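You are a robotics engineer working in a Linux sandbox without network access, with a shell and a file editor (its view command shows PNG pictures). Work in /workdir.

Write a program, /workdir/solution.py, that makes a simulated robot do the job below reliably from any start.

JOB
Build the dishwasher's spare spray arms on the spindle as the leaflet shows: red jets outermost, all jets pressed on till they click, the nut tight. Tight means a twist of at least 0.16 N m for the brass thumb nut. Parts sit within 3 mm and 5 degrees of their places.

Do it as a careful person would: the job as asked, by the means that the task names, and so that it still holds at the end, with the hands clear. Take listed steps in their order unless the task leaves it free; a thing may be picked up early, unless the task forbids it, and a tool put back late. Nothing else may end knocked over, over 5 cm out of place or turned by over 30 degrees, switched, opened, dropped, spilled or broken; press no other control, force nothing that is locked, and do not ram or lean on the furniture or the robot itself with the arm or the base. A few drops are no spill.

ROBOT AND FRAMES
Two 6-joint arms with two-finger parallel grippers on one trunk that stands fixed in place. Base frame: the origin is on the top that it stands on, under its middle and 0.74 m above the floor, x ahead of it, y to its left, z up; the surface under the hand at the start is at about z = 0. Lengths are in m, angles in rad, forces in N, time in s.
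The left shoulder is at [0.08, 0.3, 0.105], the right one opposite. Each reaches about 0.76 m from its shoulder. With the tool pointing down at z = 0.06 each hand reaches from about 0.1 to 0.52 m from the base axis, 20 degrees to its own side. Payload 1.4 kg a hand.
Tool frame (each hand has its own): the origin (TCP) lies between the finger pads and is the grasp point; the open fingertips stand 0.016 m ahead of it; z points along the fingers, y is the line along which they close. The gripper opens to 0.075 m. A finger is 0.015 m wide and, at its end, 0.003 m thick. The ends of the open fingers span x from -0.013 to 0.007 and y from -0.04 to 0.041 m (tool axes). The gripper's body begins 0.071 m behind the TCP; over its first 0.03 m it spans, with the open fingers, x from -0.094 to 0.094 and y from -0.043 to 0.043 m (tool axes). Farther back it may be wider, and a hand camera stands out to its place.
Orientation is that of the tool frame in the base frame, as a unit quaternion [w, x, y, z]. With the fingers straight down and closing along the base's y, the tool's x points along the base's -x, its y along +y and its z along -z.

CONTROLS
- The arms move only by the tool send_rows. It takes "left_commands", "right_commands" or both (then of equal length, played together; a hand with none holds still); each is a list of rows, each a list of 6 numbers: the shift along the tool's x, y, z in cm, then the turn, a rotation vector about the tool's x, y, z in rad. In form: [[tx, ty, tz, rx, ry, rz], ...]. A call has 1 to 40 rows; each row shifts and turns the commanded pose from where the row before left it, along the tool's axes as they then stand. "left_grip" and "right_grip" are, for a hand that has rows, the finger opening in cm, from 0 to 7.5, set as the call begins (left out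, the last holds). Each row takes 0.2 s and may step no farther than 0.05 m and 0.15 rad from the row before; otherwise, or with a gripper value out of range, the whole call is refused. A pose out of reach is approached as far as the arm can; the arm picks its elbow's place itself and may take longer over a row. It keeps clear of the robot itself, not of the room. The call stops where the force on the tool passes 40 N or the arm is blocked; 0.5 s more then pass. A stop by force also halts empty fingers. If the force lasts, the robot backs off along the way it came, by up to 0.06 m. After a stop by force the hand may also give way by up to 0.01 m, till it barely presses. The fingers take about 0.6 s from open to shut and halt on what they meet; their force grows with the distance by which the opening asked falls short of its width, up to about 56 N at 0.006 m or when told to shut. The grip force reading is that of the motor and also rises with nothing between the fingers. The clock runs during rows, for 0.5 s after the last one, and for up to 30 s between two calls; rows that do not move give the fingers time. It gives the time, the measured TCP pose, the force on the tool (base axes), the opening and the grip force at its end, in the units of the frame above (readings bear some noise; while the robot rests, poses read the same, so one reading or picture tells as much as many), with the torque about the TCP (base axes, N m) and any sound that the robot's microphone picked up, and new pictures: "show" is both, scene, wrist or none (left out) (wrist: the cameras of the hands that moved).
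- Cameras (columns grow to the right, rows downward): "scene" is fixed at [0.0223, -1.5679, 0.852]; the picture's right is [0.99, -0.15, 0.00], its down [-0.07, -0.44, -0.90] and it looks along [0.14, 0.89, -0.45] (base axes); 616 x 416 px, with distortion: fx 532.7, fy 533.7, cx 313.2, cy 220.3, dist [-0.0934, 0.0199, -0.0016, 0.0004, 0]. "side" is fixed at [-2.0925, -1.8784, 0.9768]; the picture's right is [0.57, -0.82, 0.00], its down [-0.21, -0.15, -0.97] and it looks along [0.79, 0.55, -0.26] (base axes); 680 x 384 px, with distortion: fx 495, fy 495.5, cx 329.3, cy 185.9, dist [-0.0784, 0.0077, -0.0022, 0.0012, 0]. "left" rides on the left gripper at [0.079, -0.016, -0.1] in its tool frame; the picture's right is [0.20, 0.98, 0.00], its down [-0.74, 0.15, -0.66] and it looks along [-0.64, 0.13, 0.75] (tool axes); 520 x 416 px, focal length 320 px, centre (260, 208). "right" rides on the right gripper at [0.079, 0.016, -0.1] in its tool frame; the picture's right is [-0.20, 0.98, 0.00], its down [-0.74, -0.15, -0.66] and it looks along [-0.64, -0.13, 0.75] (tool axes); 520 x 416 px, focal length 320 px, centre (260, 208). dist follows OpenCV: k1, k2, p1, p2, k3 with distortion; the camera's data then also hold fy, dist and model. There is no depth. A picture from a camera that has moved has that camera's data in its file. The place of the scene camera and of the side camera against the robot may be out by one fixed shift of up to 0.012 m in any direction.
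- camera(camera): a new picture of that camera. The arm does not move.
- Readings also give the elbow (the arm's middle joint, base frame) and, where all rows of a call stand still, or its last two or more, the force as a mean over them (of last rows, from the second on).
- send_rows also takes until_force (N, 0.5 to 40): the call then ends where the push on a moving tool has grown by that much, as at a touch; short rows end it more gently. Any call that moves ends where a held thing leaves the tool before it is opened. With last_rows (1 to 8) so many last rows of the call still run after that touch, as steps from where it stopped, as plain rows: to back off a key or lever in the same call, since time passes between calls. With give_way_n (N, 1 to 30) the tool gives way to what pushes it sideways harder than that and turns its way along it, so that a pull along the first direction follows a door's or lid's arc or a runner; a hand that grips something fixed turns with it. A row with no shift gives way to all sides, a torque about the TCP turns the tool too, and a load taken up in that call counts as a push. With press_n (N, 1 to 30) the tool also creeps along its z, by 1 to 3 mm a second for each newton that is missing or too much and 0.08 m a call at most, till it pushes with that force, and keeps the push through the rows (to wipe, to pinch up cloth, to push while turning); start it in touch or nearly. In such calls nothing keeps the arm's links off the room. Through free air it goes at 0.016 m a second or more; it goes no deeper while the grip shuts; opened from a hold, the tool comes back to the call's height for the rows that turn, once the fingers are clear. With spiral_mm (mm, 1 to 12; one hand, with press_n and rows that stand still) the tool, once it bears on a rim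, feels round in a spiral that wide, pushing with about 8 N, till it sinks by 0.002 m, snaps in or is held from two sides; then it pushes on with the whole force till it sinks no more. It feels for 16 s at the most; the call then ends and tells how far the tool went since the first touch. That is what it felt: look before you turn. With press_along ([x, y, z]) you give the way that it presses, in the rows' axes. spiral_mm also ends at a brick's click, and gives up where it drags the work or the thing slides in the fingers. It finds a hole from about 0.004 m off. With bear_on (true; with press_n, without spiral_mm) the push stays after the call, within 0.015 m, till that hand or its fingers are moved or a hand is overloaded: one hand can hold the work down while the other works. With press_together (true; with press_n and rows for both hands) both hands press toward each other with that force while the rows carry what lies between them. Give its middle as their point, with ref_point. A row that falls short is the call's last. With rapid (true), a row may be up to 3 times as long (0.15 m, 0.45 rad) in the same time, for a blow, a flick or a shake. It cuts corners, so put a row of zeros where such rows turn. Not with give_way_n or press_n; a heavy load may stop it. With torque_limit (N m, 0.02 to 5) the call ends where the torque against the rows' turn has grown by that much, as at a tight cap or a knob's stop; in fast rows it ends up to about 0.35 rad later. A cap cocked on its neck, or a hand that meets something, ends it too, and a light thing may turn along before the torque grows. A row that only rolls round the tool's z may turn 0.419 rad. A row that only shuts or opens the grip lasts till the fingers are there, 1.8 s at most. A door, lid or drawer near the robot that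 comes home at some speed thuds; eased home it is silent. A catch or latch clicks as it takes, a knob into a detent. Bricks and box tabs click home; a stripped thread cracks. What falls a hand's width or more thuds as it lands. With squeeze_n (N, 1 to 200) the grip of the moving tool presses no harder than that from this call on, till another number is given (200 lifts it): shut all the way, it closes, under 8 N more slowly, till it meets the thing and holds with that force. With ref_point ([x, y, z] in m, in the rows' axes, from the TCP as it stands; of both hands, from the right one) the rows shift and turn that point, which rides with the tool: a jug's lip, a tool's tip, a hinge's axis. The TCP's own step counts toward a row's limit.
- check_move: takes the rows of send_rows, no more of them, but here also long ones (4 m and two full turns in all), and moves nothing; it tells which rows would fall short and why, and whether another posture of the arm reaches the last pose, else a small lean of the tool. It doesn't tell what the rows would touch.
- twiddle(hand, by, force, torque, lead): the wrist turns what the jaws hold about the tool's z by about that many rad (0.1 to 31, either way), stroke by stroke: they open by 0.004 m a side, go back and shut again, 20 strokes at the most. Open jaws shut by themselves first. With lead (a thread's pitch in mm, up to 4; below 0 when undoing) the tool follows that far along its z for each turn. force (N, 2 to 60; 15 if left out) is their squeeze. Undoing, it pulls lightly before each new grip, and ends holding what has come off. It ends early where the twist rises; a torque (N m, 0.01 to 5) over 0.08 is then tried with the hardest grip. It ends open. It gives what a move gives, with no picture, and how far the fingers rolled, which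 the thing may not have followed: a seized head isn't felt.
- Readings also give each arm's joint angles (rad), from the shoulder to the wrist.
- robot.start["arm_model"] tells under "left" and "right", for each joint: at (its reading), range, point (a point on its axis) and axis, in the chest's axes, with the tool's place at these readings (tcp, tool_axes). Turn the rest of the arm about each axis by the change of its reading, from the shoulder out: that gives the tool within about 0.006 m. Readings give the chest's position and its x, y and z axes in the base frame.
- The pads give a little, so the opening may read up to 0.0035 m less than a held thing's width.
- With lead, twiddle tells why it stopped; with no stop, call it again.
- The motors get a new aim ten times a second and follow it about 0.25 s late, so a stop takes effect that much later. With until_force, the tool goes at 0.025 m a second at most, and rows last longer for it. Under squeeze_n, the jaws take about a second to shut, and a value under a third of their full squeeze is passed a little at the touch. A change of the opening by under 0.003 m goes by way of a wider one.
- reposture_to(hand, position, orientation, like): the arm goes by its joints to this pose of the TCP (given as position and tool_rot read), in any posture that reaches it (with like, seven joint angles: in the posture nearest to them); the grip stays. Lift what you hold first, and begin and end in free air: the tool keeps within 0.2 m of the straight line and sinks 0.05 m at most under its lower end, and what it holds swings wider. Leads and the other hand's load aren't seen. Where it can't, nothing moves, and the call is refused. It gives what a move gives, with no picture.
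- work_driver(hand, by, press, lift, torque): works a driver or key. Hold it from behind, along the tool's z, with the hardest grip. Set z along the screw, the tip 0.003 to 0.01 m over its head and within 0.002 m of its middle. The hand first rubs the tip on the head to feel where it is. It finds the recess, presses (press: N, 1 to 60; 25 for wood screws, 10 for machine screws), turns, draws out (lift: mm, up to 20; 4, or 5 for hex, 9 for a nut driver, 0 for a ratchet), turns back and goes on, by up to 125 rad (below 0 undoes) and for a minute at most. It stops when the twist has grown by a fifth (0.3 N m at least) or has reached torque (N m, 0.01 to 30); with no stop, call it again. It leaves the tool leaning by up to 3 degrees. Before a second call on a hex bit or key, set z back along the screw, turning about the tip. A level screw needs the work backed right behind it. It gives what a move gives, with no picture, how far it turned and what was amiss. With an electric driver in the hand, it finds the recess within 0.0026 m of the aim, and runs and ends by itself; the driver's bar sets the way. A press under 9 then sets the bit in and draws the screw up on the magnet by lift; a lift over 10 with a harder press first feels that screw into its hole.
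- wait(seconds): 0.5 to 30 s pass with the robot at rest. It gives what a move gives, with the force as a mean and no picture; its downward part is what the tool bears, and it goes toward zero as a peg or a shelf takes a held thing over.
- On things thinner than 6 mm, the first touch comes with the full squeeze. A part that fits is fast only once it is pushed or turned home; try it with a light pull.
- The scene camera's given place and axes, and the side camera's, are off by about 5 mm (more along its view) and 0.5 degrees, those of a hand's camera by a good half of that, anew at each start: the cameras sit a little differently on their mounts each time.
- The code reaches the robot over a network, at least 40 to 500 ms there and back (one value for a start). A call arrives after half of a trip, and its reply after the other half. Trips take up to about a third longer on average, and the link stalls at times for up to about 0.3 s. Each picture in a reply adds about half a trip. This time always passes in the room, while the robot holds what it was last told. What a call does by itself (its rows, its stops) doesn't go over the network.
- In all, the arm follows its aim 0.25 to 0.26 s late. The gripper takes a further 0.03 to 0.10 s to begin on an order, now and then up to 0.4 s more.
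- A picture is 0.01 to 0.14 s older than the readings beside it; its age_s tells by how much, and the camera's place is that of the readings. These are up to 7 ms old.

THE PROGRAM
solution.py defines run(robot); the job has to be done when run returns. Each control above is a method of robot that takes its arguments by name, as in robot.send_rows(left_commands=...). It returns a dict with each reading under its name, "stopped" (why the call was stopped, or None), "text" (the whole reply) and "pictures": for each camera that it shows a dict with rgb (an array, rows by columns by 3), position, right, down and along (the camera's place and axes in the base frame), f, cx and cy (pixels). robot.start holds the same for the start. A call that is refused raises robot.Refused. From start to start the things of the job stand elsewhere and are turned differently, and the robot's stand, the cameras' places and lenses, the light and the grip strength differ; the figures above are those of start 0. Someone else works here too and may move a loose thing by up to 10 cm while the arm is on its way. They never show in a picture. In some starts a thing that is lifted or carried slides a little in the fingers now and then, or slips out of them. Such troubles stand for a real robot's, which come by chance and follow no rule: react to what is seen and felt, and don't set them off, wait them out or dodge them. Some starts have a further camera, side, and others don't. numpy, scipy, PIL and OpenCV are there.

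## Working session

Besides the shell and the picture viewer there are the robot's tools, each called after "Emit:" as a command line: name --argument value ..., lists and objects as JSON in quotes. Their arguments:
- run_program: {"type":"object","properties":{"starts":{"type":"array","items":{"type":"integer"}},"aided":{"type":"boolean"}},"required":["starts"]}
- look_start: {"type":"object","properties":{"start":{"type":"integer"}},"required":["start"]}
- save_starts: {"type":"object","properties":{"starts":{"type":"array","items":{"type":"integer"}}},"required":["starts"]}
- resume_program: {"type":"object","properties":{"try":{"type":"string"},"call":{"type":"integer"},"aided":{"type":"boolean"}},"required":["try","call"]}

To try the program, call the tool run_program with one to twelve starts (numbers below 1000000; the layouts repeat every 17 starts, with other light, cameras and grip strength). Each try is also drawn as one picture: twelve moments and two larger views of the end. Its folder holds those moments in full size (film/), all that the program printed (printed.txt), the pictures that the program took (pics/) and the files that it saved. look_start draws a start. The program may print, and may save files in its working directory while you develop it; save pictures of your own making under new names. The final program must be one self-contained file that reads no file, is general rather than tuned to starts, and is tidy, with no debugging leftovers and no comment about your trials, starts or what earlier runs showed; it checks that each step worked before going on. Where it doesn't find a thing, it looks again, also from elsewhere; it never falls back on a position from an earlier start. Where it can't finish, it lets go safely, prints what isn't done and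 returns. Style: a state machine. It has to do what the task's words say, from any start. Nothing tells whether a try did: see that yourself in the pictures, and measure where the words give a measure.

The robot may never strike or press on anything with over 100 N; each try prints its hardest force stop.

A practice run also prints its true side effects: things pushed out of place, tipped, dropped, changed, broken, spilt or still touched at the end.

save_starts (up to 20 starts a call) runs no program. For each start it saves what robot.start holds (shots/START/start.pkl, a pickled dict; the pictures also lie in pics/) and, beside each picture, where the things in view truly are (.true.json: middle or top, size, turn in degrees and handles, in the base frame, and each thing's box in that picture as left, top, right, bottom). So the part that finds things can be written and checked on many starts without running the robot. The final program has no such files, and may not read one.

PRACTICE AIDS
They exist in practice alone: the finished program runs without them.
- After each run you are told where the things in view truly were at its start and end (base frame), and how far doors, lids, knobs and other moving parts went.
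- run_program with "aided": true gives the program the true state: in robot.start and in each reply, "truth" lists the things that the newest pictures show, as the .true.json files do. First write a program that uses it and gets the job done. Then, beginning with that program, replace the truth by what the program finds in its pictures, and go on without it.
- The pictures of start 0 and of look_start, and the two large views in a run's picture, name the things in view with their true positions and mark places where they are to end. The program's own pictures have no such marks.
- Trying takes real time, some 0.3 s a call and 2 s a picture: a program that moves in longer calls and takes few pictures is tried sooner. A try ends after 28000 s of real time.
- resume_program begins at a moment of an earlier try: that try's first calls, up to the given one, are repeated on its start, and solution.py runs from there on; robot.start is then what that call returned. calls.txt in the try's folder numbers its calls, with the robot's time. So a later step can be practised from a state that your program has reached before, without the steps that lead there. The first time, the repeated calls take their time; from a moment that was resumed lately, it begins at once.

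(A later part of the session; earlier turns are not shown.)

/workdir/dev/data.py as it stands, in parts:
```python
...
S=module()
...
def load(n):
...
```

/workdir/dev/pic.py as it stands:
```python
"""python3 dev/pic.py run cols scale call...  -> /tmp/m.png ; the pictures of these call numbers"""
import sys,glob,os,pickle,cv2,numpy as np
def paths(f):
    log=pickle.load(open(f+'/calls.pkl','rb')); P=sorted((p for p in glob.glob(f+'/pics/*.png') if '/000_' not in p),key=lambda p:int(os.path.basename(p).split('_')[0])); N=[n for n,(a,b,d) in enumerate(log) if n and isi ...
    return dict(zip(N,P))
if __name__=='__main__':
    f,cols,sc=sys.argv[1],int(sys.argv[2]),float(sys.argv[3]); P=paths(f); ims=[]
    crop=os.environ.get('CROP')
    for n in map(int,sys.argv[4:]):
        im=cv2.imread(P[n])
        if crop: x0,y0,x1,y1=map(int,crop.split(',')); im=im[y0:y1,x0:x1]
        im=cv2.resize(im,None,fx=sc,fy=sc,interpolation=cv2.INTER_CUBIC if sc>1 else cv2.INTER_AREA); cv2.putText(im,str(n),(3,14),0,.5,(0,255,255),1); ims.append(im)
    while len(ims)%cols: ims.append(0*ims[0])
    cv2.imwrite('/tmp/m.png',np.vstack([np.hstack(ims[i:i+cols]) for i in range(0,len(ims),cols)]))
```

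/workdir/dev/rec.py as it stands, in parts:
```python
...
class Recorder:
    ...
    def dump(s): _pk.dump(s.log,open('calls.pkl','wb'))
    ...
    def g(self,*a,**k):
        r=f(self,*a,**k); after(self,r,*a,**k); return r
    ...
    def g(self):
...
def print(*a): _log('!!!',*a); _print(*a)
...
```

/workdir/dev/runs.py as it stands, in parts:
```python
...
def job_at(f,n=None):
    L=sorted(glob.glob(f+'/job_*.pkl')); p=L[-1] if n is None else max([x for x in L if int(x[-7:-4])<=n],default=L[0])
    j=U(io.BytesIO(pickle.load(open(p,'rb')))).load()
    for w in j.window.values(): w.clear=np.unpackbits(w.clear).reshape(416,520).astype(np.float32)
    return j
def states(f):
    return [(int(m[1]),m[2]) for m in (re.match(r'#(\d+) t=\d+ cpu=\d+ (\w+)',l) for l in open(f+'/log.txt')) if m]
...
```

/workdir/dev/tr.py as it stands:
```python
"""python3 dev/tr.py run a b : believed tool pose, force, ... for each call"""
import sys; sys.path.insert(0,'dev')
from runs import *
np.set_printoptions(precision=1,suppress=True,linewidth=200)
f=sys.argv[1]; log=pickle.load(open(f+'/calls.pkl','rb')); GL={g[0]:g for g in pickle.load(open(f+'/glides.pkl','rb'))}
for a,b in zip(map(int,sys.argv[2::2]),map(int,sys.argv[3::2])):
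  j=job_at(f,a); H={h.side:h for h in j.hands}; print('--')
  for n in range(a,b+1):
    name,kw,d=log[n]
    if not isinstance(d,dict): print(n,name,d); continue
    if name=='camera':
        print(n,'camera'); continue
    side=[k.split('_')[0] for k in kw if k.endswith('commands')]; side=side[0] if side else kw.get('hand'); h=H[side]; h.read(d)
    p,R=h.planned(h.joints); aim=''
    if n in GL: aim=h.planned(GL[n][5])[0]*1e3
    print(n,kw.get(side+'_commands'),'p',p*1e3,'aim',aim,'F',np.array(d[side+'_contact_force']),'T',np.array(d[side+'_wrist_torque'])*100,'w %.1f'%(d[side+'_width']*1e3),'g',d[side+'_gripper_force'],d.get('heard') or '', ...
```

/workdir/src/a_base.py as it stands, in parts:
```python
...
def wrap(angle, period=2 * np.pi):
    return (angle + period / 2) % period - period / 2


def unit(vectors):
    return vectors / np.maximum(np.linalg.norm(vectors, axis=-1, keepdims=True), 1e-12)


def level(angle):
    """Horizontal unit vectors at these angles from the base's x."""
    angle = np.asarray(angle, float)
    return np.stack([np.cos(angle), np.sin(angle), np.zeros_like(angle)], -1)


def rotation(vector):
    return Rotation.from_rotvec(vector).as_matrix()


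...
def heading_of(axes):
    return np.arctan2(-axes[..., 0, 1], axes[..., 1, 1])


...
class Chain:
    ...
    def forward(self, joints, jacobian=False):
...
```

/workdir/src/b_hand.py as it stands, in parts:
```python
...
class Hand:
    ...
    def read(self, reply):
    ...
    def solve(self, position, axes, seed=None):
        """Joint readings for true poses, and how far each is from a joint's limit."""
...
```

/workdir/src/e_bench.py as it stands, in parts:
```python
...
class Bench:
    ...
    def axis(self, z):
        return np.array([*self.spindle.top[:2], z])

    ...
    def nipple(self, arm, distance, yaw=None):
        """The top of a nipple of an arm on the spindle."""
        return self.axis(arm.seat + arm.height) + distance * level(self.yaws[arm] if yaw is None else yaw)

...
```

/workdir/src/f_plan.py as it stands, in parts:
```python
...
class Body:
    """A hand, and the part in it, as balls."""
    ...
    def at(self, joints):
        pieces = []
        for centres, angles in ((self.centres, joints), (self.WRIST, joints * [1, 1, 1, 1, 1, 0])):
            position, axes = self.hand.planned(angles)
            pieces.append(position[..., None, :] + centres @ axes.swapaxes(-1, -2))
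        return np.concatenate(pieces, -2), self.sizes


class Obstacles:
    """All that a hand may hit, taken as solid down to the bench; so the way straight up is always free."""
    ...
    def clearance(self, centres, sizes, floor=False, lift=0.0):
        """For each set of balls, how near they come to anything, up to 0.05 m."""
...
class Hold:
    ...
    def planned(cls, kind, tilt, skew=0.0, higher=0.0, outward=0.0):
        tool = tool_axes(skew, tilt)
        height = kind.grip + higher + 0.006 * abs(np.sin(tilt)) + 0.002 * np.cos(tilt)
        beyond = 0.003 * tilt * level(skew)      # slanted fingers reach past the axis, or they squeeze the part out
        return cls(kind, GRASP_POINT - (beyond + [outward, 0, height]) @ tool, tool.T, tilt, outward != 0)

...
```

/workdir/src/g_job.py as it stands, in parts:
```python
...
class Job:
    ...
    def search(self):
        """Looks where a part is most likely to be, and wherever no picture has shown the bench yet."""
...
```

```bash
cd /workdir && python3 dev/tr.py runs/028_start46 539 564 2>&1 | cut -c1-150; sed -n 356,395p runs/028_start46/log.txt | cut -c1-200;  python3 dev/tr.py runs/028_start30 423 470 2>&1 | cut -c1-150
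```

```text
--
539 camera
540 17 p [497.3 128.6 127.3] aim [498.4 128.1 127.7] F [ 3.4 -2.2  0.2] T [ 2.  4. -3.] w 11.8 g 53.8  
541 15 p [498.8 127.6 131.7] aim [498.4 128.1 127.7] F [ 1.2  0.2 -0.3] T [-4.  5.  1.] w 11.8 g 53.8  
542 15 p [498.7 128.1 130.7] aim [498.4 128.1 127.7] F [ 1.9 -2.2  0.6] T [4. 2. 2.] w 11.8 g 54.4  
543 12 p [499.9 127.5 112. ] aim [498.4 128.1 114.7] F [10.5 -4.7  4.6] T [ 1. 11.  0.] w 11.8 g 54.1  
544 8 p [499.8 128.2 111.5] aim [498.4 128.1 110.7] F [-3.6  1.8 -2.7] T [-5. -1.  2.] w 11.8 g 54.1  
545 8 p [499.6 128.1 110.4] aim [498.4 128.1 106.7] F [-0.9  0.9  0.5] T [ 1.  2. -3.] w 11.8 g 53.4  
546 8 p [499.4 127.6 110. ] aim [498.4 128.1 102.7] F [-2.5  2.1  0.5] T [-2.  3. -2.] w 11.8 g 54.2  
547 10 p [499.1 128.7 117.9] aim [498.4 128.1 112.7] F [-5.8  3.4 -4.2] T [-1. -4.  2.] w 11.8 g 54.0  
548 9 p [500.3 128.  114.5] aim [504.4 127.4 112.7] F [-3.3  1.5 -1.9] T [ 1.  4. -2.] w 11.8 g 54.1  
549 11 p [498.8 127.9 111.7] aim [492.5 128.7 112.7] F [ 1.2 -0.6 -0.3] T [ 3.  2. -2.] w 11.8 g 54.1  
550 9 p [498.9 128.  118.1] aim [498.4 128.1 112.7] F [-4.5  1.5 -2.2] T [-4. -3.  0.] w 11.8 g 54.0  
551 9 p [499.5 128.3 110.9] aim [498.4 128.1 106.7] F [ 6.6 -1.9  4.2] T [ 0.  6. -1.] w 11.8 g 54.1  
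552 9 p [499.5 128.5 109.6] aim [498.4 128.1 100.7] F [-1.2  0.3  1.3] T [2. 6. 2.] w 12.1 g 53.8  
553 11 p [499.3 128.3 118.2] aim [498.4 128.1 112.7] F [ 3.1 -1.5  1.8] T [0. 8. 3.] w 12.1 g 53.9  
554 10 p [501.  128.1 117.9] aim [507.4 127.1 112.7] F [-4.4  1.3 -1.3] T [-4.  0.  2.] w 12.1 g 54.1  
555 14 p [497.7 127.6 113.2] aim [489.5 129.  112.7] F [-0.7  1.6 -1.4] T [-5. -7.  1.] w 12.1 g 54.1  
556 10 p [499.3 127.9 120. ] aim [498.4 128.1 112.7] F [ 3.6 -1.4  3.9] T [ 2. 11. -1.] w 12.1 g 53.7  
557 10 p [499.4 127.7 110.5] aim [498.4 128.1 104.7] F [ 8.3 -2.5  5.6] T [ 2.  9. -1.] w 12.1 g 54.5  
558 9 p [499.5 128.5 109.4] aim [498.4 128.1  98.7] F [-5.   2.1  0.2] T [-1. -4. -1.] w 12.1 g 53.5  
559 9 p [499.7 128.2 108.9] aim [498.4 128.1  92.7] F [ 3.2 -0.9  6.5] T [8. 9. 0.] w 12.1 g 53.7  
560 13 p [499.3 128.4 114.9] aim [498.4 128.1 108.7] F [-2.7  1.8 -0.2] T [ 5. -4.  2.] w 12.1 g 54.1  
561 9 p [498.7 128.4 121.3] aim [498.4 128.1 116.7] F [-3.9  2.3 -2.5] T [-4. -7.  3.] w 12.1 g 53.9  
562 7 p [499.8 128.6 126.7] aim [498.4 128.1 120.7] F [-2.5  0.1 -1.1] T [-2. -2.  0.] w 12.1 g 53.8  
563 7 p [498.8 128.4 126.6] aim [498.4 128.1 124.7] F [ 6.  -2.7  2.7] T [0. 7. 0.] w 12.1 g 54.0  
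564 7 p [501.6 127.7 134.4] aim [498.4 128.1 128.7] F [-3.3  0.7 -0.5] T [ 1. -4.  2.] w 12.1 g 54.0  
      goal shift [0.8 0.6 0.7] true-goal [-1.5 -0.1 -0.7]
#533 t=1363 cpu=90 CARRY
      settle #538 z 140 miss [ 0.3 -0.1 -2. ] sag [ -0. -15.  -3.   1.   5.   6.]
      look #539 spindle [] arms [('thin', -6.3, [(174.0, 0)])] new []
      held #539 shift [ 0.  -0.1  0.1] foot [ 3.9 -0.3 23.8] w 11.8 true-believed [-2.1  0.9  0.3] tilt 2 yaw -30.0
      goal shift [0.8 0.2 0.8] true-goal [-1.5  0.6 -0.8]
#539 t=1375 cpu=91 PRESS
      settle #542 z 128 miss [ 0.1 -0.3  2.8] sag [-2. -7. -1. -1.  2.  2.]
!!! the yellow rinse jet didn't click
#565 t=1444 cpu=91 CARRY
      settle #570 z 140 miss [ 0.6 -0.5  2. ] sag [-1. -4. -4.  4. -2. -2.]
      look #571 spindle [] arms [('thin', -6.5, [(174.0, 0)])] new []
      held #571 shift [-0. -0. -0.] foot [ 3.9 -0.3 23.8] w 12.1 true-believed [-2.6  1.2  0.1] tilt 4 yaw -30.0
      goal shift [0.7 0.2 0.7] true-goal [-1.3  1.1 -0.7]
#571 t=1455 cpu=92 PRESS
      settle #574 z 128 miss [-0.2 -0.3 -1.8] sag [  0. -14.  -1.   2.  -3.  -6.]
!!! the yellow rinse jet didn't click
#597 t=1524 cpu=92 FIND_SPOT
#597 t=1524 cpu=92 CARRY
      settle #602 z 67 miss [-1.3 -0.3 -1.1] sag [ -5. -13.  -3.  -4.  -5.  -8.]
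      look #603 spindle [] arms [] new []
      held #603 shift [ 0.1 -0.   0.1] foot [ 4.  -0.4 23.9] w 12.1 true-believed [-1.4  1.1  0.8] tilt 4 yaw -105.0
#603 t=1537 cpu=93 PUT_DOWN
      settle #605 z 27 miss [ 0.4 -0.5  2.2] sag [-3.  7. -6.  0. -5. -6.]
      look #608 spindle [] arms [] new [('yellow rinse jet', array([ 239.4, -108.8,   18. ]))]
#608 t=1551 cpu=93 CHOOSE
   plan yellow rinse jet left cost 0.8 tilt 0.45 open 28 at [ 239.4 -108.8   18. ] yaw 285 -> [501. 127.  92.] 
#608 t=1551 cpu=94 FETCH
      settle #613 z 65 miss [-0.4  0.9 -1.9] sag [ -3. -12.   3.  -8.  -7.   0.]
      look #614 spindle [] arms [] new []
    true-believed [-2.1  1.   0.5] tilt 0 yaw -105.0
#614 t=1563 cpu=94 GRASP
      settle #616 z 37 miss [0.9 0.2 2.1] sag [-0.  3.  1. -4. -6.  3.]
      settle #618 z 25 miss [ 0.2  1.  -1.3] sag [ 1.  4. -3. -6. -3.  5.]
      held #620 shift [ 0.2 -0.1  0.2] foot [ 2.8 -0.1 21.9] w 12.3 true-believed [-2.2  2.4  0.4] tilt 0 yaw -105.0
#620 t=1582 cpu=94 CARRY
      settle #625 z 137 miss [ 0.6 -1.4 -2.3] sag [  1. -13.  -3.  -3.   8.   7.]
      look #626 spindle [] arms [('thin', -7.0, [(173.0, 0)])] new []
      held #626 shift [-0.  -0.1 -0. ] foot [ 2.8 -0.2 21.9] w 12.3 true-believed [-3.1 -0.   0.5] tilt 1 yaw -30.0
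      goal shift [0.3 0.3 0.4] true-goal [-1.  -0.  -0.4]
--
423 camera
424 17 p [397.2  -9.9 126.9] aim [396.4 -10.1 125.1] F [3.5 2.2 0.9] T [-1.  6.  2.] w 12.5 g 50.8  
425 12 p [396.1 -11.4 115.9] aim [396.4 -10.1 112.1] F [-1.4  0.1  0.6] T [-3.  7.  4.] w 12.5 g 51.5  
426 8 p [396.6 -11.7 114.9] aim [396.4 -10.1 108.1] F [-1.1  0.2 -0.1] T [-8.  4.  0.] w 12.5 g 50.8  
427 8 p [397.4 -11.2 114.7] aim [396.4 -10.1 104.1] F [-2.5 -1.9 -0.2] T [-4.  4.  0.] w 12.5 g 51.4  
428 8 p [399.3 -10.6 109. ] aim [396.4 -10.1 100.1] F [1.5 1.7 3.1] T [-7.  7.  1.] w 12.5 g 50.5  
429 10 p [397.8 -10.9 117.5] aim [396.4 -10.1 110.1] F [-3.  -2.8 -1.2] T [ 2. -3.  1.] w 12.5 g 50.7  
430 9 p [402.8 -10.6 118. ] aim [402.4 -10.1 110.1] F [-4.5 -3.9 -1.8] T [ 5.  0. -1.] w 12.5 g 50.6  
431 11 p [397.2 -10.9 112.4] aim [390.4 -10.1 110.1] F [5.3 3.8 1.9] T [-6.  1.  9.] w 12.5 g 51.2  
432 9 p [398.5 -11.2 116.9] aim [396.4 -10.1 110.1] F [-4.  -4.1 -2.2] T [ 1. -4. -2.] w 12.5 g 50.6  
433 9 p [399.1 -10.8 110.4] aim [396.4 -10.1 104.1] F [2.7 2.9 2.2] T [-7.  5. -1.] w 12.5 g 51.1  
434 9 p [399.5 -10.8 108.7] aim [396.4 -10.1  98.1] F [ 0.4 -0.3  1.7] T [-7.  5.  3.] w 12.5 g 51.2  
435 11 p [398.7 -10.8 117.2] aim [396.4 -10.1 110.1] F [-2.8 -2.4 -1.8] T [ 5. -3. -5.] w 12.5 g 50.7  
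436 10 p [406.1 -11.3 119.3] aim [405.4 -10.1 110.1] F [-4.4 -3.8 -2.2] T [ 5. -2.  0.] w 12.5 g 51.0  
437 14 p [395.3  -9.5 114.9] aim [387.4 -10.1 110.1] F [2.3 0.8 1.2] T [-1.  1.  8.] w 12.5 g 50.8  
438 10 p [397.6 -11.6 119.1] aim [396.4 -10.1 110.1] F [-1.7 -1.3 -1.2] T [ 2.  0. -5.] w 12.5 g 51.4  
439 10 p [398.9 -10.8 110.3] aim [396.4 -10.1 102.1] F [-1.  -1.1 -1. ] T [-4.  3.  0.] w 12.5 g 50.7  
440 9 p [399.1 -10.4 108.3] aim [396.4 -10.1  96.1] F [2.4 3.3 5.8] T [-14.   7.  -2.] w 12.5 g 51.0  
441 9 p [399.1 -10.3 107.7] aim [396.4 -10.1  90.1] F [-3.4 -2.   1.8] T [-8.  2. -3.] w 12.5 g 50.7  
442 13 p [399.1 -10.7 115.1] aim [396.4 -10.1 106.1] F [1.8 2.1 1.1] T [-1.  2.  0.] w 12.5 g 51.2  
443 9 p [397.7 -11.4 120.9] aim [396.4 -10.1 114.1] F [-4.  -3.7 -3.6] T [ 6. -6.  4.] w 12.5 g 50.9  
444 7 p [397.3 -11.1 124.7] aim [396.4 -10.1 118.1] F [-4.2 -4.6 -2.9] T [ 2. -4.  0.] w 12.5 g 50.8  
445 7 p [397.8 -10.7 128.5] aim [396.4 -10.1 122.1] F [-1.6 -3.1 -1.7] T [ 6. -4. -1.] w 12.5 g 50.9  
446 7 p [397.3 -11.4 132.7] aim [396.4 -10.1 126.1] F [-5.3 -5.2 -3.5] T [ 6. -3. -3.] w 12.5 g 50.6  
447 5 p [399.7  -8.9 147.3] aim [396.4 -10.1 138.1] F [1.2 0.9 1.2] T [ 7. -3. -4.] w 12.5 g 50.6  
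448 4 p [397.  -12.4 169.3] aim [396.4 -10.1 158.1] F [-8.  -6.7 -5.3] T [ 2. -8. -2.] w 12.5 g 50.9  
449 3 p [395.6 -12.3 165.5] aim  F [-6.  -5.8 -4.3] T [ 2. -5.  1.] w 12.5 g 50.9  
450 None p [395.7 -12.2 165.5] aim  F [-5.  -4.8 -4. ] T [ 0. -7.  2.] w 12.5 g 51.2  
451 17 p [396.5 -11.1 134.6] aim [395.6  -9.7 137.3] F [ 0.7 -0.1 -1.3] T [ 1. -3. -3.] w 12.5 g 51.1  
452 camera
453 17 p [396.4 -10.6 125.7] aim [396.4 -10.5 125.2] F [0.7 2.6 0.6] T [-3.  1. -5.] w 12.5 g 50.4  
454 12 p [395.9 -10.6 115.9] aim [396.4 -10.5 112.1] F [0.6 1.3 0.6] T [-4.  5.  0.] w 12.5 g 51.1  
455 8 p [395.6 -10.1 115.1] aim [396.5 -10.5 108.1] F [1.  0.4 1.7] T [-5. 10.  4.] w 12.5 g 51.7  
456 8 p [397.9  -9.5 113.7] aim [396.5 -10.5 104.1] F [-1.2  0.2  1.3] T [-1.  6.  0.] w 12.5 g 51.0  
457 8 p [398.6  -9.  109.1] aim [396.5 -10.5 100.1] F [0.9 1.5 1. ] T [-9.  4. -2.] w 12.5 g 50.5  
458 10 p [397.5 -10.1 116. ] aim [396.5 -10.5 110.1] F [-3.9 -3.8 -3.2] T [ 1. -5.  2.] w 12.5 g 51.3  
459 9 p [400.5  -9.2 115.7] aim [402.4 -10.5 110.2] F [-0.5  0.9  0.2] T [-1.  0. -1.] w 12.5 g 50.9  
460 11 p [397.   -7.9 111.9] aim [390.5 -10.4 110.1] F [4.1 2.2 2.9] T [-5.  4.  7.] w 12.5 g 50.8  
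461 9 p [398.1  -8.5 116.7] aim [396.5 -10.5 110.1] F [1.6 1.  0.9] T [-2. -2. -5.] w 12.5 g 50.9  
462 9 p [398.6  -8.6 109.9] aim [396.5 -10.5 104.1] F [-3.4 -2.8 -1.8] T [-2. -1.  1.] w 12.5 g 51.0  
463 9 p [398.4  -8.3 108.4] aim [396.5 -10.5  98.1] F [-0.9 -1.   1.3] T [-2.  0. -3.] w 12.5 g 51.6  
464 11 p [397.9  -9.6 115.6] aim [396.5 -10.5 110.1] F [-2.3 -1.5 -0.7] T [-1. -5.  2.] w 12.5 g 51.2  
465 10 p [400.9 -10.3 116.7] aim [405.4 -10.6 110.2] F [-2.4 -1.6 -0.8] T [-6.  1. -3.] w 12.5 g 51.1  
466 14 p [396.1  -8.7 113.1] aim [387.5 -10.4 110.1] F [3.3 0.7 0.1] T [-2.  7. 12.] w 12.5 g 51.1 snap 
467 5 p [397.4  -9.5 113.5] aim [397.   -9.7 113. ] F [3.3 1.8 1.6] T [-5. 13.  1.] w 12.5 g 50.9  
468 4 p [397.3  -9.4 113.5] aim  F [3.2 2.4 1.7] T [-2.  4.  1.] w 28.3 g 0.1  
469 13 p [396.9 -10.  160.6] aim [397.   -9.6 153. ] F [-2.  -2.2 -1.8] T [-2. -8.  2.] w 28.3 g 0.0  
470 camera
```

```bash
cd /workdir && cat > /tmp/a.py <<'E'
import sys; sys.path.insert(0,'dev')
from runs import *
R=[]
for f in sorted(glob.glob('runs/028_start*')):
    j=job_at(f); H={h.side:h for h in j.hands}; G=pickle.load(open(f+'/glides.pkl','rb')); st=states(f)
    for n,side,k,calm,before,aim,sag,q,w in G:
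        s=[x for m,x in st if m<n][-1]
        if calm==12 and s in('CARRY','FETCH'):
            h=H[side]; R.append((aim[2],*(1e3*(h.chain.forward(q)[0]-h.chain.forward(aim)[0]))))
    txt=open(f+'/log.txt').read(); L=pickle.load(open(f+'/calls.pkl','rb'))
    for m in re.finditer(r'#(\d+) .*PRESS\n((?:[ !].*\n)*)',txt):
        n=int(m[1]); g=[g for g in G if g[0]==n+1]
        h=re.search(r'#(\d+) HEARD snap',m[2]); s=re.findall(r'settle #(\d+)',m[2])
        if g: print('%.2f:%s'%(g[0][5][2],'F' if not h else int(h[1])-int(s[0])),end=' ')
    print()
R=np.array(R)
for a,b in ((0,.5),(.5,.6),(.6,.7),(.7,.8),(.8,1),(1,1.3),(1.3,1.8),(1.8,3)):
    r=R[(R[:,0]>a)&(R[:,0]<=b)]; print(a,b,len(r),np.sqrt((r[:,1:]**2).mean(0)))
E
python3 /tmp/a.py
```

```text
1.10:3 0.79:3 1.44:2 1.47:2 1.77:3 1.83:3 1.10:F 1.10:13 1.44:2 1.58:3 1.08:4 
1.21:2 1.61:2 1.62:F 1.61:2 1.56:4 1.46:4 1.55:3 1.72:3 1.40:2 1.19:3 1.17:3 
1.39:2 1.73:2 1.55:1 1.72:2 1.81:3 1.13:3 1.90:3 1.67:2 1.94:2 

1.18:4 1.17:2 1.82:2 1.86:2 1.32:5 1.96:3 1.37:2 1.71:2 1.05:F 1.04:7 1.49:10 
1.74:F 1.74:F 1.74:1 1.70:3 1.82:3 1.69:F 1.67:13 1.71:3 1.67:9 2.00:3 1.84:2 1.17:3 1.47:2 
1.69:2 1.29:2 1.39:3 1.69:3 1.72:3 1.93:2 1.73:3 1.26:2 1.22:3 1.48:2 
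1.46:2 1.18:2 1.47:2 1.38:3 1.47:4 1.60:2 0.94:3 1.50:2 1.47:4 0.63:F 0.63:F 0.82:4 
1.38:3 1.38:5 1.62:3 1.63:3 1.67:3 1.25:4 1.63:2 1.22:5 1.97:3 1.17:F 1.17:2 
1.61:3 1.30:F 1.25:2 1.60:2 1.21:3 1.33:3 1.70:2 1.55:3 1.14:7 1.09:3 1.56:3 
1.60:2 1.57:3 1.63:3 1.54:4 1.46:4 1.59:4 1.88:2 1.30:3 1.79:3 1.27:3 
1.38:1 1.69:2 1.64:3 1.67:2 1.70:3 1.26:3 1.94:3 1.65:3 1.49:7 1.77:F 1.78:F 0.84:F 0.84:F 1.19:5 
0 0.5 7 [18.85 11.29 11.66]
0.5 0.6 1 [0.23 1.95 1.75]
0.6 0.7 8 [1.64 1.63 5.68]
0.7 0.8 20 [1.1  0.93 4.05]
0.8 1 30 [1.11 0.97 5.42]
1 1.3 130 [1.   1.03 4.56]
1.3 1.8 272 [1.1  1.05 2.94]
1.8 3 127 [1.06 0.99 1.19]
```

```bash
cd /workdir && cat > /tmp/a.py <<'E'
import sys; sys.path.insert(0,'dev')
from runs import *
for f in sorted(glob.glob('runs/028_start*')):
    G=pickle.load(open(f+'/glides.pkl','rb')); txt=open(f+'/log.txt').read(); out=[]
    for m in re.finditer(r'#(\d+) .*PRESS\n((?:[ !].*\n)*)',txt):
        n=int(m[1]); g=[g for g in G if g[0]==n+1][0]; j=job_at(f,n); h={h.side:h for h in j.hands}[g[1]]; B=j.bench
        hh=re.search(r'#(\d+) HEARD snap',m[2]); s=re.findall(r'settle #(\d+)',m[2])
        P,R=h.planned(g[5]); q=h.solve(P-.011*S.UP,R,g[5])[0]
        arm=S.THIN if S.THIN in B.stack else S.WIDE; B.things=[]
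        O=S.Obstacles(B,h,arm); O.prisms=np.vstack([O.prisms,[[*B.axis(arm.seat+arm.height),arm.radius,0,0]]+[[*(B.nipple(a,d)+.007*S.UP),k.radius,0,0] for (a,d),k in B.jets.items() if a is arm]]).astype(np.float32)
        c,sz=S.Body(h,g[8]).at(q); cl=O.clearance(c,sz); d=P-B.axis(0)
        out.append('%s[%.0f r%.0f h%.0f]'%('F' if not hh else int(hh[1])-int(s[0]),cl*1e3,np.hypot(*d[:2])*1e3,np.degrees(S.wrap(S.heading_of(R)-np.arctan2(-d[1],-d[0])))))
    print(f[-2:],' '.join(out))
E
python3 /tmp/a.py; python3 dev/pic.py runs/028_start35 3 1 267 297 344 438 469 381
```

```text
30 3[26 r51 h-178] 3[21 r89 h179] 2[11 r57 h-3] 2[13 r93 h-3] 3[17 r134 h-2] 3[18 r136 h13] F[39 r58 h-179] 13[39 r58 h-179] 2[33 r64 h1] 3[31 r116 h-13] 4[31 r107 h-179]
31 2[38 r99 h2] 2[42 r98 h1] F[18 r62 h0] 2[18 r62 h-2] 4[12 r65 h-2] 4[20 r136 h10] 3[16 r132 h-4] 3[50 r116 h14] 2[33 r65 h-0] 3[35 r56 h180] 3[27 r105 h179]
32 2[27 r52 h-178] 2[10 r58 h-0] 1[17 r86 h-179] 2[14 r92 h1] 3[14 r133 h0] 3[8 r131 h-29] 3[50 r117 h-1] 2[33 r65 h-1] 2[7 r51 h-179]
33 
34 4[25 r97 h0] 2[17 r60 h2] 2[25 r94 h-10] 2[18 r60 h-10] 5[16 r134 h4] 3[19 r135 h-9] 2[36 r56 h179] 2[33 r64 h-2] F[34 r108 h178] 7[34 r108 h177] 10[38 r121 h-17]
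35 F[26 r51 h-180] F[24 r50 h179] 1[26 r51 h179] 3[21 r89 h178] 3[27 r84 h176] F[17 r50 h177] 13[16 r50 h-180] 3[21 r128 h-176] 9[8 r125 h-178] 3[50 r116 h-1] 2[33 r65 h-0] 3[50 r107 h179] 2[33 r57 h177]
37 2[8 r58 h-1] 2[25 r51 h179] 3[17 r95 h0] 3[10 r94 h-1] 3[19 r136 h12] 2[23 r139 h-3] 3[50 r116 h1] 2[36 r56 h178] 3[30 r106 h179] 2[28 r63 h-0]
41 2[9 r56 h1] 2[26 r51 h180] 2[12 r93 h1] 3[19 r99 h-12] 4[19 r136 h-14] 2[13 r132 h-0] 3[38 r57 h178] 2[37 r65 h-1] 4[33 r118 h13] F[28 r107 h156] F[28 r107 h156] 4[31 r107 h-176]
42 3[33 r88 h179] 5[16 r53 h178] 3[10 r58 h0] 3[11 r93 h1] 3[15 r133 h-14] 4[23 r139 h-1] 2[34 r62 h-1] 5[39 r59 h178] 3[30 r115 h12] F[32 r107 h178] 2[32 r107 h178]
43 3[38 r98 h-13] F[28 r61 h-3] 2[27 r61 h5] 2[16 r62 h7] 3[18 r97 h6] 3[20 r136 h5] 2[18 r136 h-10] 3[35 r67 h14] 7[33 r54 h177] 3[25 r104 h175] 3[27 r114 h-3]
45 2[29 r54 h-180] 3[23 r91 h-180] 3[17 r49 h180] 4[23 r91 h179] 4[20 r127 h-179] 4[20 r126 h-179] 2[36 r65 h-1] 3[39 r58 h179] 3[23 r112 h-1] 3[30 r105 h180]
46 1[27 r52 h-180] 2[25 r96 h1] 3[10 r56 h1] 2[15 r85 h-179] 3[17 r134 h1] 3[19 r126 h-179] 3[50 r116 h-14] 3[33 r64 h0] 7[36 r55 h179] F[8 r101 h180] F[6 r101 h178] F[36 r109 h-174] F[35 r109 h-174] 5[29 r105 h-173]Traceback (most recent call last):
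  File "/workdir/dev/pic.py", line 10, in <module>
    im=cv2.imread(P[n])
                  ~^^^
KeyError: 381
```

View /tmp/m.png

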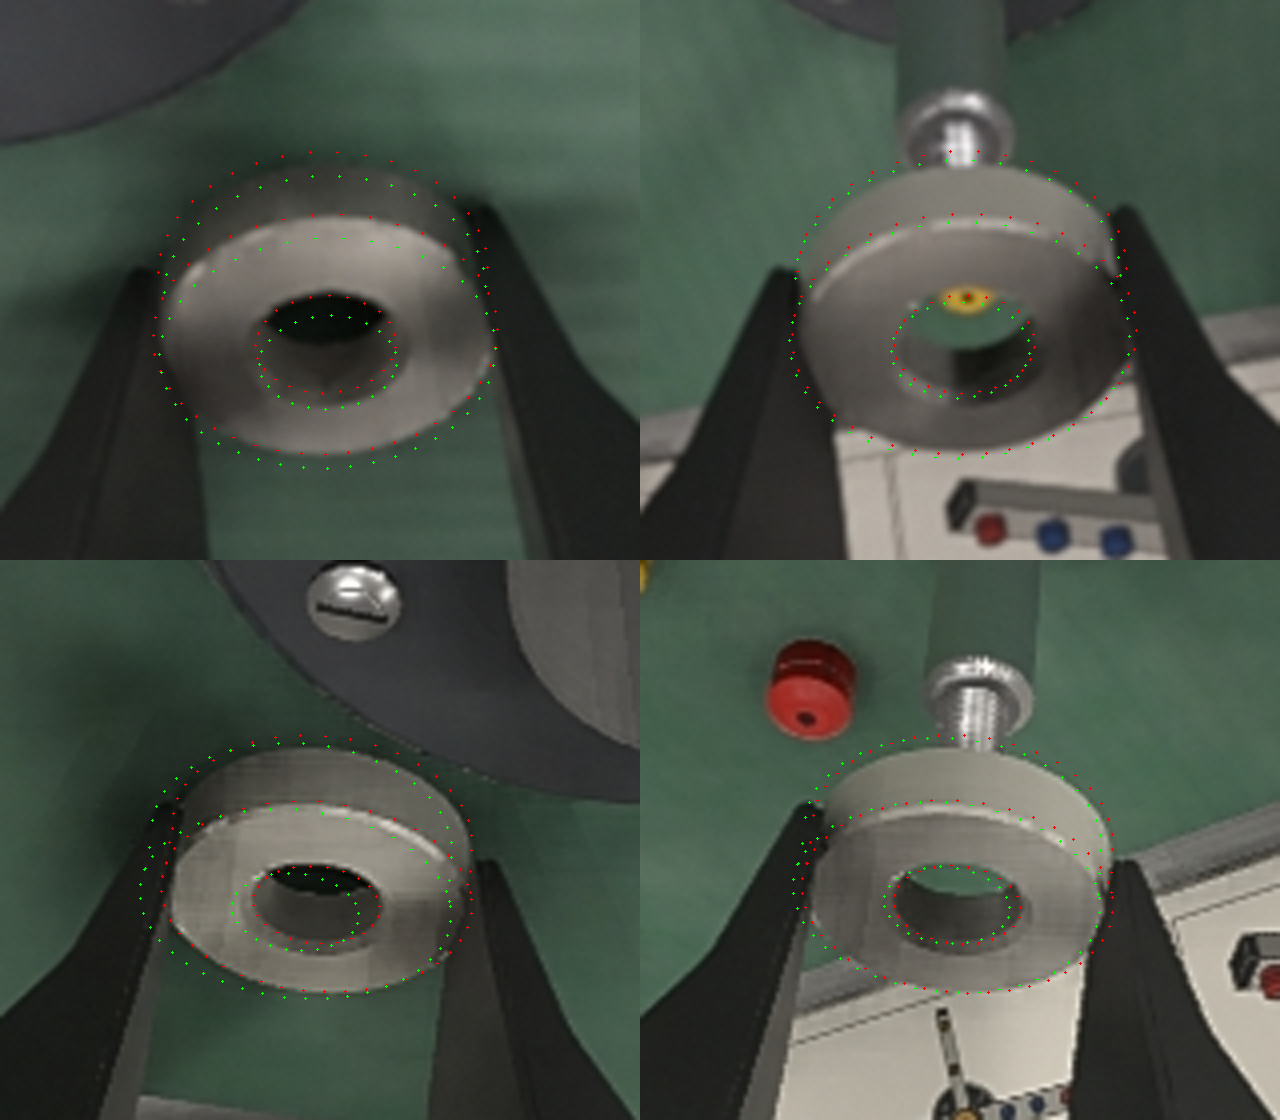

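```bash
cd /workdir && cat > dev/ev_press2.py <<'E'
import sys; sys.path.insert(0,'dev')
from runs import *
V=lambda s:np.array([float(x) for x in s.split()])
R=[]
for f in sys.argv[1:]:
    txt=open(f+'/log.txt').read(); G=pickle.load(open(f+'/glides.pkl','rb')); H={h.side:h for h in job_at(f).hands}
    for m in re.finditer(r'held #(\d+) shift (.*?) foot .*true-believed \[(.*?)\] tilt (\d+).*\n\s+goal shift \[(.*?)\] true-goal \[(.*?)\]\n#(\d+) .*PRESS\n((?:[ !].*\n)*)',txt):
        n=int(m[7]); g=[g for g in G if g[0]==n+1][0]; h=H[g[1]]; P,A=h.planned(g[5]); hd=S.heading_of(A); Rz=S.rotation(hd*S.UP)
        hh=re.search(r'#(\d+) HEARD snap',m[8]); s=re.findall(r'settle #(\d+)',m[8]); k=int(hh[1])-int(s[-1]) if hh else 30
        d=P-job_at(f).bench.axis(0); out=S.level(hd)@S.unit(d*[1,1,0])
        g2=[x for x in G if x[0]==int(s[-1])+1][0]; land=(h.chain.forward(g2[7])[0]-h.chain.forward(g2[5])[0])@Rz*1e3
        e=V(m[3])-V(m[6])
        if np.abs(e).max()<5: R.append((P[2]>.105,out,k,*(e@Rz),*(V(m[3])@Rz),*(V(m[6])@Rz),*(V(m[5])@Rz),*land))
R=np.array(R); pickle.dump(R,open('/tmp/R.pkl','wb'))
for y in(0,1):
  for o in(-1,1):
    r=R[(R[:,0]==y)&(R[:,1]*o>.5)]
    if len(r): print('yellow' if y else 'wide  ','outward' if o>0 else 'inward ',len(r),'fail',(r[:,2]==30).sum(),'late',((r[:,2]>4)&(r[:,2]<30)).sum(),'err',r[:,3:6].mean(0),r[:,3:6].std(0),'held',r[:,6:9].mean(0),r[:,6:9].std(0),'goal',r[:,9:12].mean(0),r[:,9:12].std(0),'land',r[:,15:].mean(0))
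for y in(0,1):
  r=R[(R[:,0]==y)]; print('along-bar err(outward+), across, steps'); r=r[np.argsort(r[:,3]*np.sign(r[:,1]))]; print(' '.join('%.1f/%.1f/%.1f:%d'%(x[3]*np.sign(x[1]),x[4],x[15]*np.sign(x[1]),x[2]) for x in r))
E
python3 dev/ev_press2.py runs/028_start*
```

```text
wide   inward  45 fail 2 late 1 err [-0.9   0.08 -0.42] [0.92 0.72 0.8 ] held [-0.54 -0.    0.02] [1.26 1.32 0.66] goal [ 0.36 -0.08  0.43] [0.77 1.15 0.4 ] land [ 0.28 -0.02  3.69]
wide   outward 26 fail 3 late 3 err [-0.66 -0.1  -0.48] [0.71 0.49 0.69] held [-0.44 -0.51 -0.23] [1.26 1.55 0.58] goal [ 0.22 -0.41  0.25] [0.8  1.48 0.56] land [ 0.17 -0.12  4.87]
yellow inward  22 fail 0 late 1 err [-0.53  0.05  0.06] [1.14 0.5  0.83] held [-1.14 -0.2   0.12] [1.2  0.83 0.88] goal [-0.61 -0.25  0.06] [0.72 0.65 0.47] land [0.12 0.12 1.91]
yellow outward 27 fail 6 late 6 err [-0.84  0.25  0.87] [1.29 0.63 0.74] held [-1.9  -0.24  0.38] [1.21 0.94 0.71] goal [-1.06 -0.48 -0.5 ] [0.78 0.9  0.47] land [ 0.46 -0.12  1.67]
along-bar err(outward+), across, steps
-2.2/0.1/-0.1:3 -1.9/-0.6/0.2:3 -1.8/-0.1/0.0:2 -1.5/-0.7/-0.9:2 -1.4/0.0/0.6:9 -1.3/0.1/0.2:2 -1.3/-0.5/-0.5:3 -1.2/-0.5/-1.1:2 -1.1/-0.6/1.4:3 -1.1/0.1/-0.5:5 -1.1/-0.2/-1.2:3 -1.0/-0.4/0.2:4 -1.0/0.3/0.2:3 -0.9/0.3/1.3:30 -0.8/0.7/0.3:3 -0.6/-0.3/0.2:30 -0.6/1.0/-0.4:2 -0.5/0.7/0.1:4 -0.5/0.1/0.1:2 -0.4/-0.5/-1.0:1 -0.3/0.0/0.7:13 -0.2/1.0/1.4:2 -0.2/0.4/0.3:4 -0.2/-0.7/-0.0:1 -0.1/0.3/-0.0:1 -0.0/0.4/1.5:3 -0.0/-0.2/-0.2:2 0.0/1.4/-1.1:2 0.1/-1.1/0.1:3 0.1/-1.1/-0.1:2 0.1/-0.5/0.5:3 0.2/-0.5/0.7:3 0.2/-0.9/-0.7:3 0.3/-1.4/0.7:2 0.3/-0.5/0.0:2 0.3/0.4/0.3:2 0.5/0.6/-1.0:3 0.5/-0.0/-2.1:2 0.5/-0.6/0.5:2 0.5/0.6/0.2:30 0.6/-0.1/-0.2:3 0.7/-1.4/0.5:4 0.7/0.8/0.7:3 0.7/0.2/0.4:2 0.7/-0.7/-1.0:4 0.7/0.3/-1.1:3 0.9/-0.7/0.2:4 0.9/1.3/0.3:2 1.0/-0.0/0.5:3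 1.1/-0.3/0.9:5 1.1/-0.7/-0.9:3 1.2/0.0/-0.3:3 1.2/0.2/-0.5:3 1.3/-0.2/-0.2:3 1.3/-0.2/-0.5:3 1.3/0.4/-0.1:2 1.4/0.3/0.7:2 1.4/-0.4/-1.8:2 1.5/-0.2/-0.9:30 1.7/1.5/0.8:3 1.7/-0.2/-0.3:4 1.7/0.8/0.2:2 1.7/-0.2/-1.9:4 1.7/0.2/-1.2:2 1.8/-0.4/-1.0:3 1.9/0.2/-0.2:2 2.0/-0.2/-0.4:3 2.0/1.4/-1.3:3 2.1/1.0/-0.6:30 2.4/1.2/0.8:2 2.7/0.6/-0.4:3
along-bar err(outward+), across, steps
-3.3/0.7/-0.4:7 -3.2/-0.4/2.3:4 -2.2/0.6/-0.6:30 -2.1/0.0/0.8:5 -1.7/1.1/1.2:3 -1.7/1.1/-0.6:13 -1.6/1.0/-0.0:3 -1.6/-1.0/0.4:30 -1.6/-0.3/0.0:30 -1.6/0.8/1.0:5 -1.5/0.8/0.1:3 -1.5/0.5/1.5:2 -1.5/-0.5/0.3:3 -1.4/-1.1/-0.1:3 -1.3/0.1/0.1:30 -1.3/-0.8/1.9:3 -1.1/0.5/0.4:4 -1.1/0.4/-0.2:30 -0.9/0.2/0.6:2 -0.8/0.1/0.6:3 -0.6/0.3/1.5:30 -0.6/0.3/-0.1:3 -0.5/0.8/-0.5:7 -0.4/1.1/0.8:3 -0.2/-0.7/-0.1:10 -0.2/0.7/-0.4:4 -0.1/0.4/-0.2:3 -0.0/-1.1/0.6:3 0.1/0.2/0.5:2 0.2/-0.5/0.2:3 0.5/0.3/1.1:2 0.5/1.0/1.7:3 0.7/-0.5/-0.7:3 0.7/0.1/-0.1:2 0.8/-0.1/0.1:2 0.9/0.4/0.3:7 0.9/0.2/0.3:2 1.0/-0.2/-0.1:2 1.1/-0.1/-0.4:2 1.3/-0.1/0.1:2 1.3/0.7/0.1:3 1.4/0.3/-0.3:2 1.5/-0.0/-0.6:3 1.5/0.1/-0.5:2 1.7/-0.1/-0.7:3 1.9/1.0/-0.6:3 2.0/-0.1/0.6:2 2.1/-0.7/-1.6:3 2.2/0.1/-0.4:2
```

```bash
cd /workdir && cat dev/pic.py | head -20; CROP=160,60,360,260 python3 dev/pic.py runs/028_start35 3 2.4 267 297 344 438 469 526;  python3 dev/tr.py runs/028_start35 344 349 469 490 | cut -c1-150
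```

```text
"""python3 dev/pic.py run cols scale call...  -> /tmp/m.png ; the pictures of these call numbers"""
import sys,glob,os,pickle,cv2,numpy as np
def paths(f):
    log=pickle.load(open(f+'/calls.pkl','rb')); P=sorted((p for p in glob.glob(f+'/pics/*.png') if '/000_' not in p),key=lambda p:int(os.path.basename(p).split('_')[0])); N=[n for n,(a,b,d) in enumerate(log) if n and isinstance(d,dict) for _ in (d.get('pictures') or {})]
    return dict(zip(N,P))
if __name__=='__main__':
    f,cols,sc=sys.argv[1],int(sys.argv[2]),float(sys.argv[3]); P=paths(f); ims=[]
    crop=os.environ.get('CROP')
    for n in map(int,sys.argv[4:]):
        im=cv2.imread(P[n])
        if crop: x0,y0,x1,y1=map(int,crop.split(',')); im=im[y0:y1,x0:x1]
        im=cv2.resize(im,None,fx=sc,fy=sc,interpolation=cv2.INTER_CUBIC if sc>1 else cv2.INTER_AREA); cv2.putText(im,str(n),(3,14),0,.5,(0,255,255),1); ims.append(im)
    while len(ims)%cols: ims.append(0*ims[0])
    cv2.imwrite('/tmp/m.png',np.vstack([np.hstack(ims[i:i+cols]) for i in range(0,len(ims),cols)]))
--
344 camera
345 17 p [ 392.5 -311.3   88. ] aim [ 391.6 -311.5   86. ] F [ 0.2 -0.8  0. ] T [ 1. -2.  1.] w 16.6 g 50.1  
346 15 p [ 392.  -311.5   85.4] aim [ 391.6 -311.5   86. ] F [-0.6 -0.7 -0.7] T [ 8. -3.  1.] w 16.6 g 49.5  
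347 12 p [ 391.1 -311.5   76.1] aim [ 391.6 -311.6   73. ] F [-1.3  0.   1. ] T [ 4.  3. -3.] w 16.6 g 50.1 snap 
348 3 p [ 391.1 -311.5   77.1] aim [ 391.  -311.6   75. ] F [ 1.4 -0.5  2.3] T [-3.  1. -1.] w 16.6 g 49.5  
349 4 p [ 391.8 -311.5   77. ] aim  F [3.3 0.6 0.7] T [1. 7. 3.] w 32.3 g 0.1  
--
469 camera
470 17 p [ 390.9 -209.3   86.8] aim [ 391.6 -210.2   84.9] F [-4.  -0.8 -1. ] T [-1. -4.  6.] w 16.8 g 50.4  
471 15 p [ 392.1 -210.4   83.6] aim [ 391.6 -210.2   84.9] F [-0.2  0.1 -0.3] T [-5.  2. -4.] w 16.8 g 49.8  
472 12 p [ 392.4 -209.4   80.2] aim [ 391.6 -210.1   71.9] F [1.4 0.6 5.5] T [ 6. 10.  3.] w 16.8 g 49.9  
473 7 p [ 392.9 -209.6   79.7] aim [ 391.6 -210.1   67.9] F [2.2 1.  8.1] T [ 1. 10.  1.] w 16.8 g 50.3  
474 8 p [ 392.7 -209.    79.3] aim [ 391.6 -210.1   63.9] F [0.  0.1 7.7] T [ 8. 15.  1.] w 16.8 g 49.3  
475 7 p [ 393.3 -208.8   78.8] aim [ 391.6 -210.1   59.9] F [-1.4 -0.4  9.3] T [ 1. 18.  0.] w 16.8 g 50.2  
476 11 p [ 394.2 -209.    79.9] aim [ 391.6 -210.1   69.9] F [-2.3 -0.7  5.1] T [-2.  4. -2.] w 16.8 g 50.3  
477 9 p [ 393.7 -207.2   79.9] aim [ 391.5 -204.2   69.9] F [-0.3 -0.8  4.9] T [-5.  4.  2.] w 16.8 g 50.0  
478 11 p [ 394.2 -210.4   79.8] aim [ 391.8 -216.1   69.9] F [-1.6  0.3  4.2] T [10.  5. -5.] w 16.8 g 50.5  
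479 9 p [ 393.9 -208.4   79.6] aim [ 391.6 -210.1   69.9] F [-0.6  0.4  4.8] T [6. 6. 3.] w 16.8 g 49.9  
480 9 p [ 394.3 -209.4   79.2] aim [ 391.6 -210.1   63.9] F [-1.5  0.5  7.2] T [ 6. 11.  0.] w 16.8 g 49.8  
481 8 p [ 394.8 -209.4   78.8] aim [ 391.6 -210.1   57.9] F [-0.3  0.1 11.4] T [ 7. 19.  1.] w 16.8 g 49.4  
482 12 p [ 395.2 -208.9   79.6] aim [ 391.6 -210.1   69.9] F [-3.6 -1.7  4.5] T [ 0.  4. -2.] w 16.8 g 49.7  
483 10 p [ 394.3 -206.1   79.9] aim [ 391.4 -201.2   69.9] F [-0.7 -2.4  4.6] T [3. 8. 1.] w 16.8 g 50.3  
484 14 p [ 393.8 -208.9   75.3] aim [ 391.9 -219.1   69.9] F [0.  3.7 3.5] T [-20.  11.  -8.] w 16.8 g 50.1 snap 
485 5 p [ 393.3 -206.1   75.7] aim [ 393.5 -207.7   73.8] F [-1.1 -1.1  0.3] T [-10.   3.   1.] w 16.8 g 50.4  
486 4 p [ 393.3 -206.2   75.7] aim  F [-3.  -1.7  0.4] T [-3.  0. -2.] w 31.8 g 0.1  
487 14 p [ 394.8 -206.5  119.1] aim [ 393.5 -207.7  123.8] F [ 1.2  1.1 -0.4] T [-3. -3. -1.] w 31.8 g 0.1  
488 camera
489 13 p [384.8 -32.7  61.9] aim  F [-3.4 -3.6 -2.4] T [5. 0. 6.] w 31.8 g 0.0  
490 None p [385.7 -33.1  62.5] aim  F [-6.7 -3.7 -2.3] T [5. 1. 3.] w 31.8 g 0.0  
```

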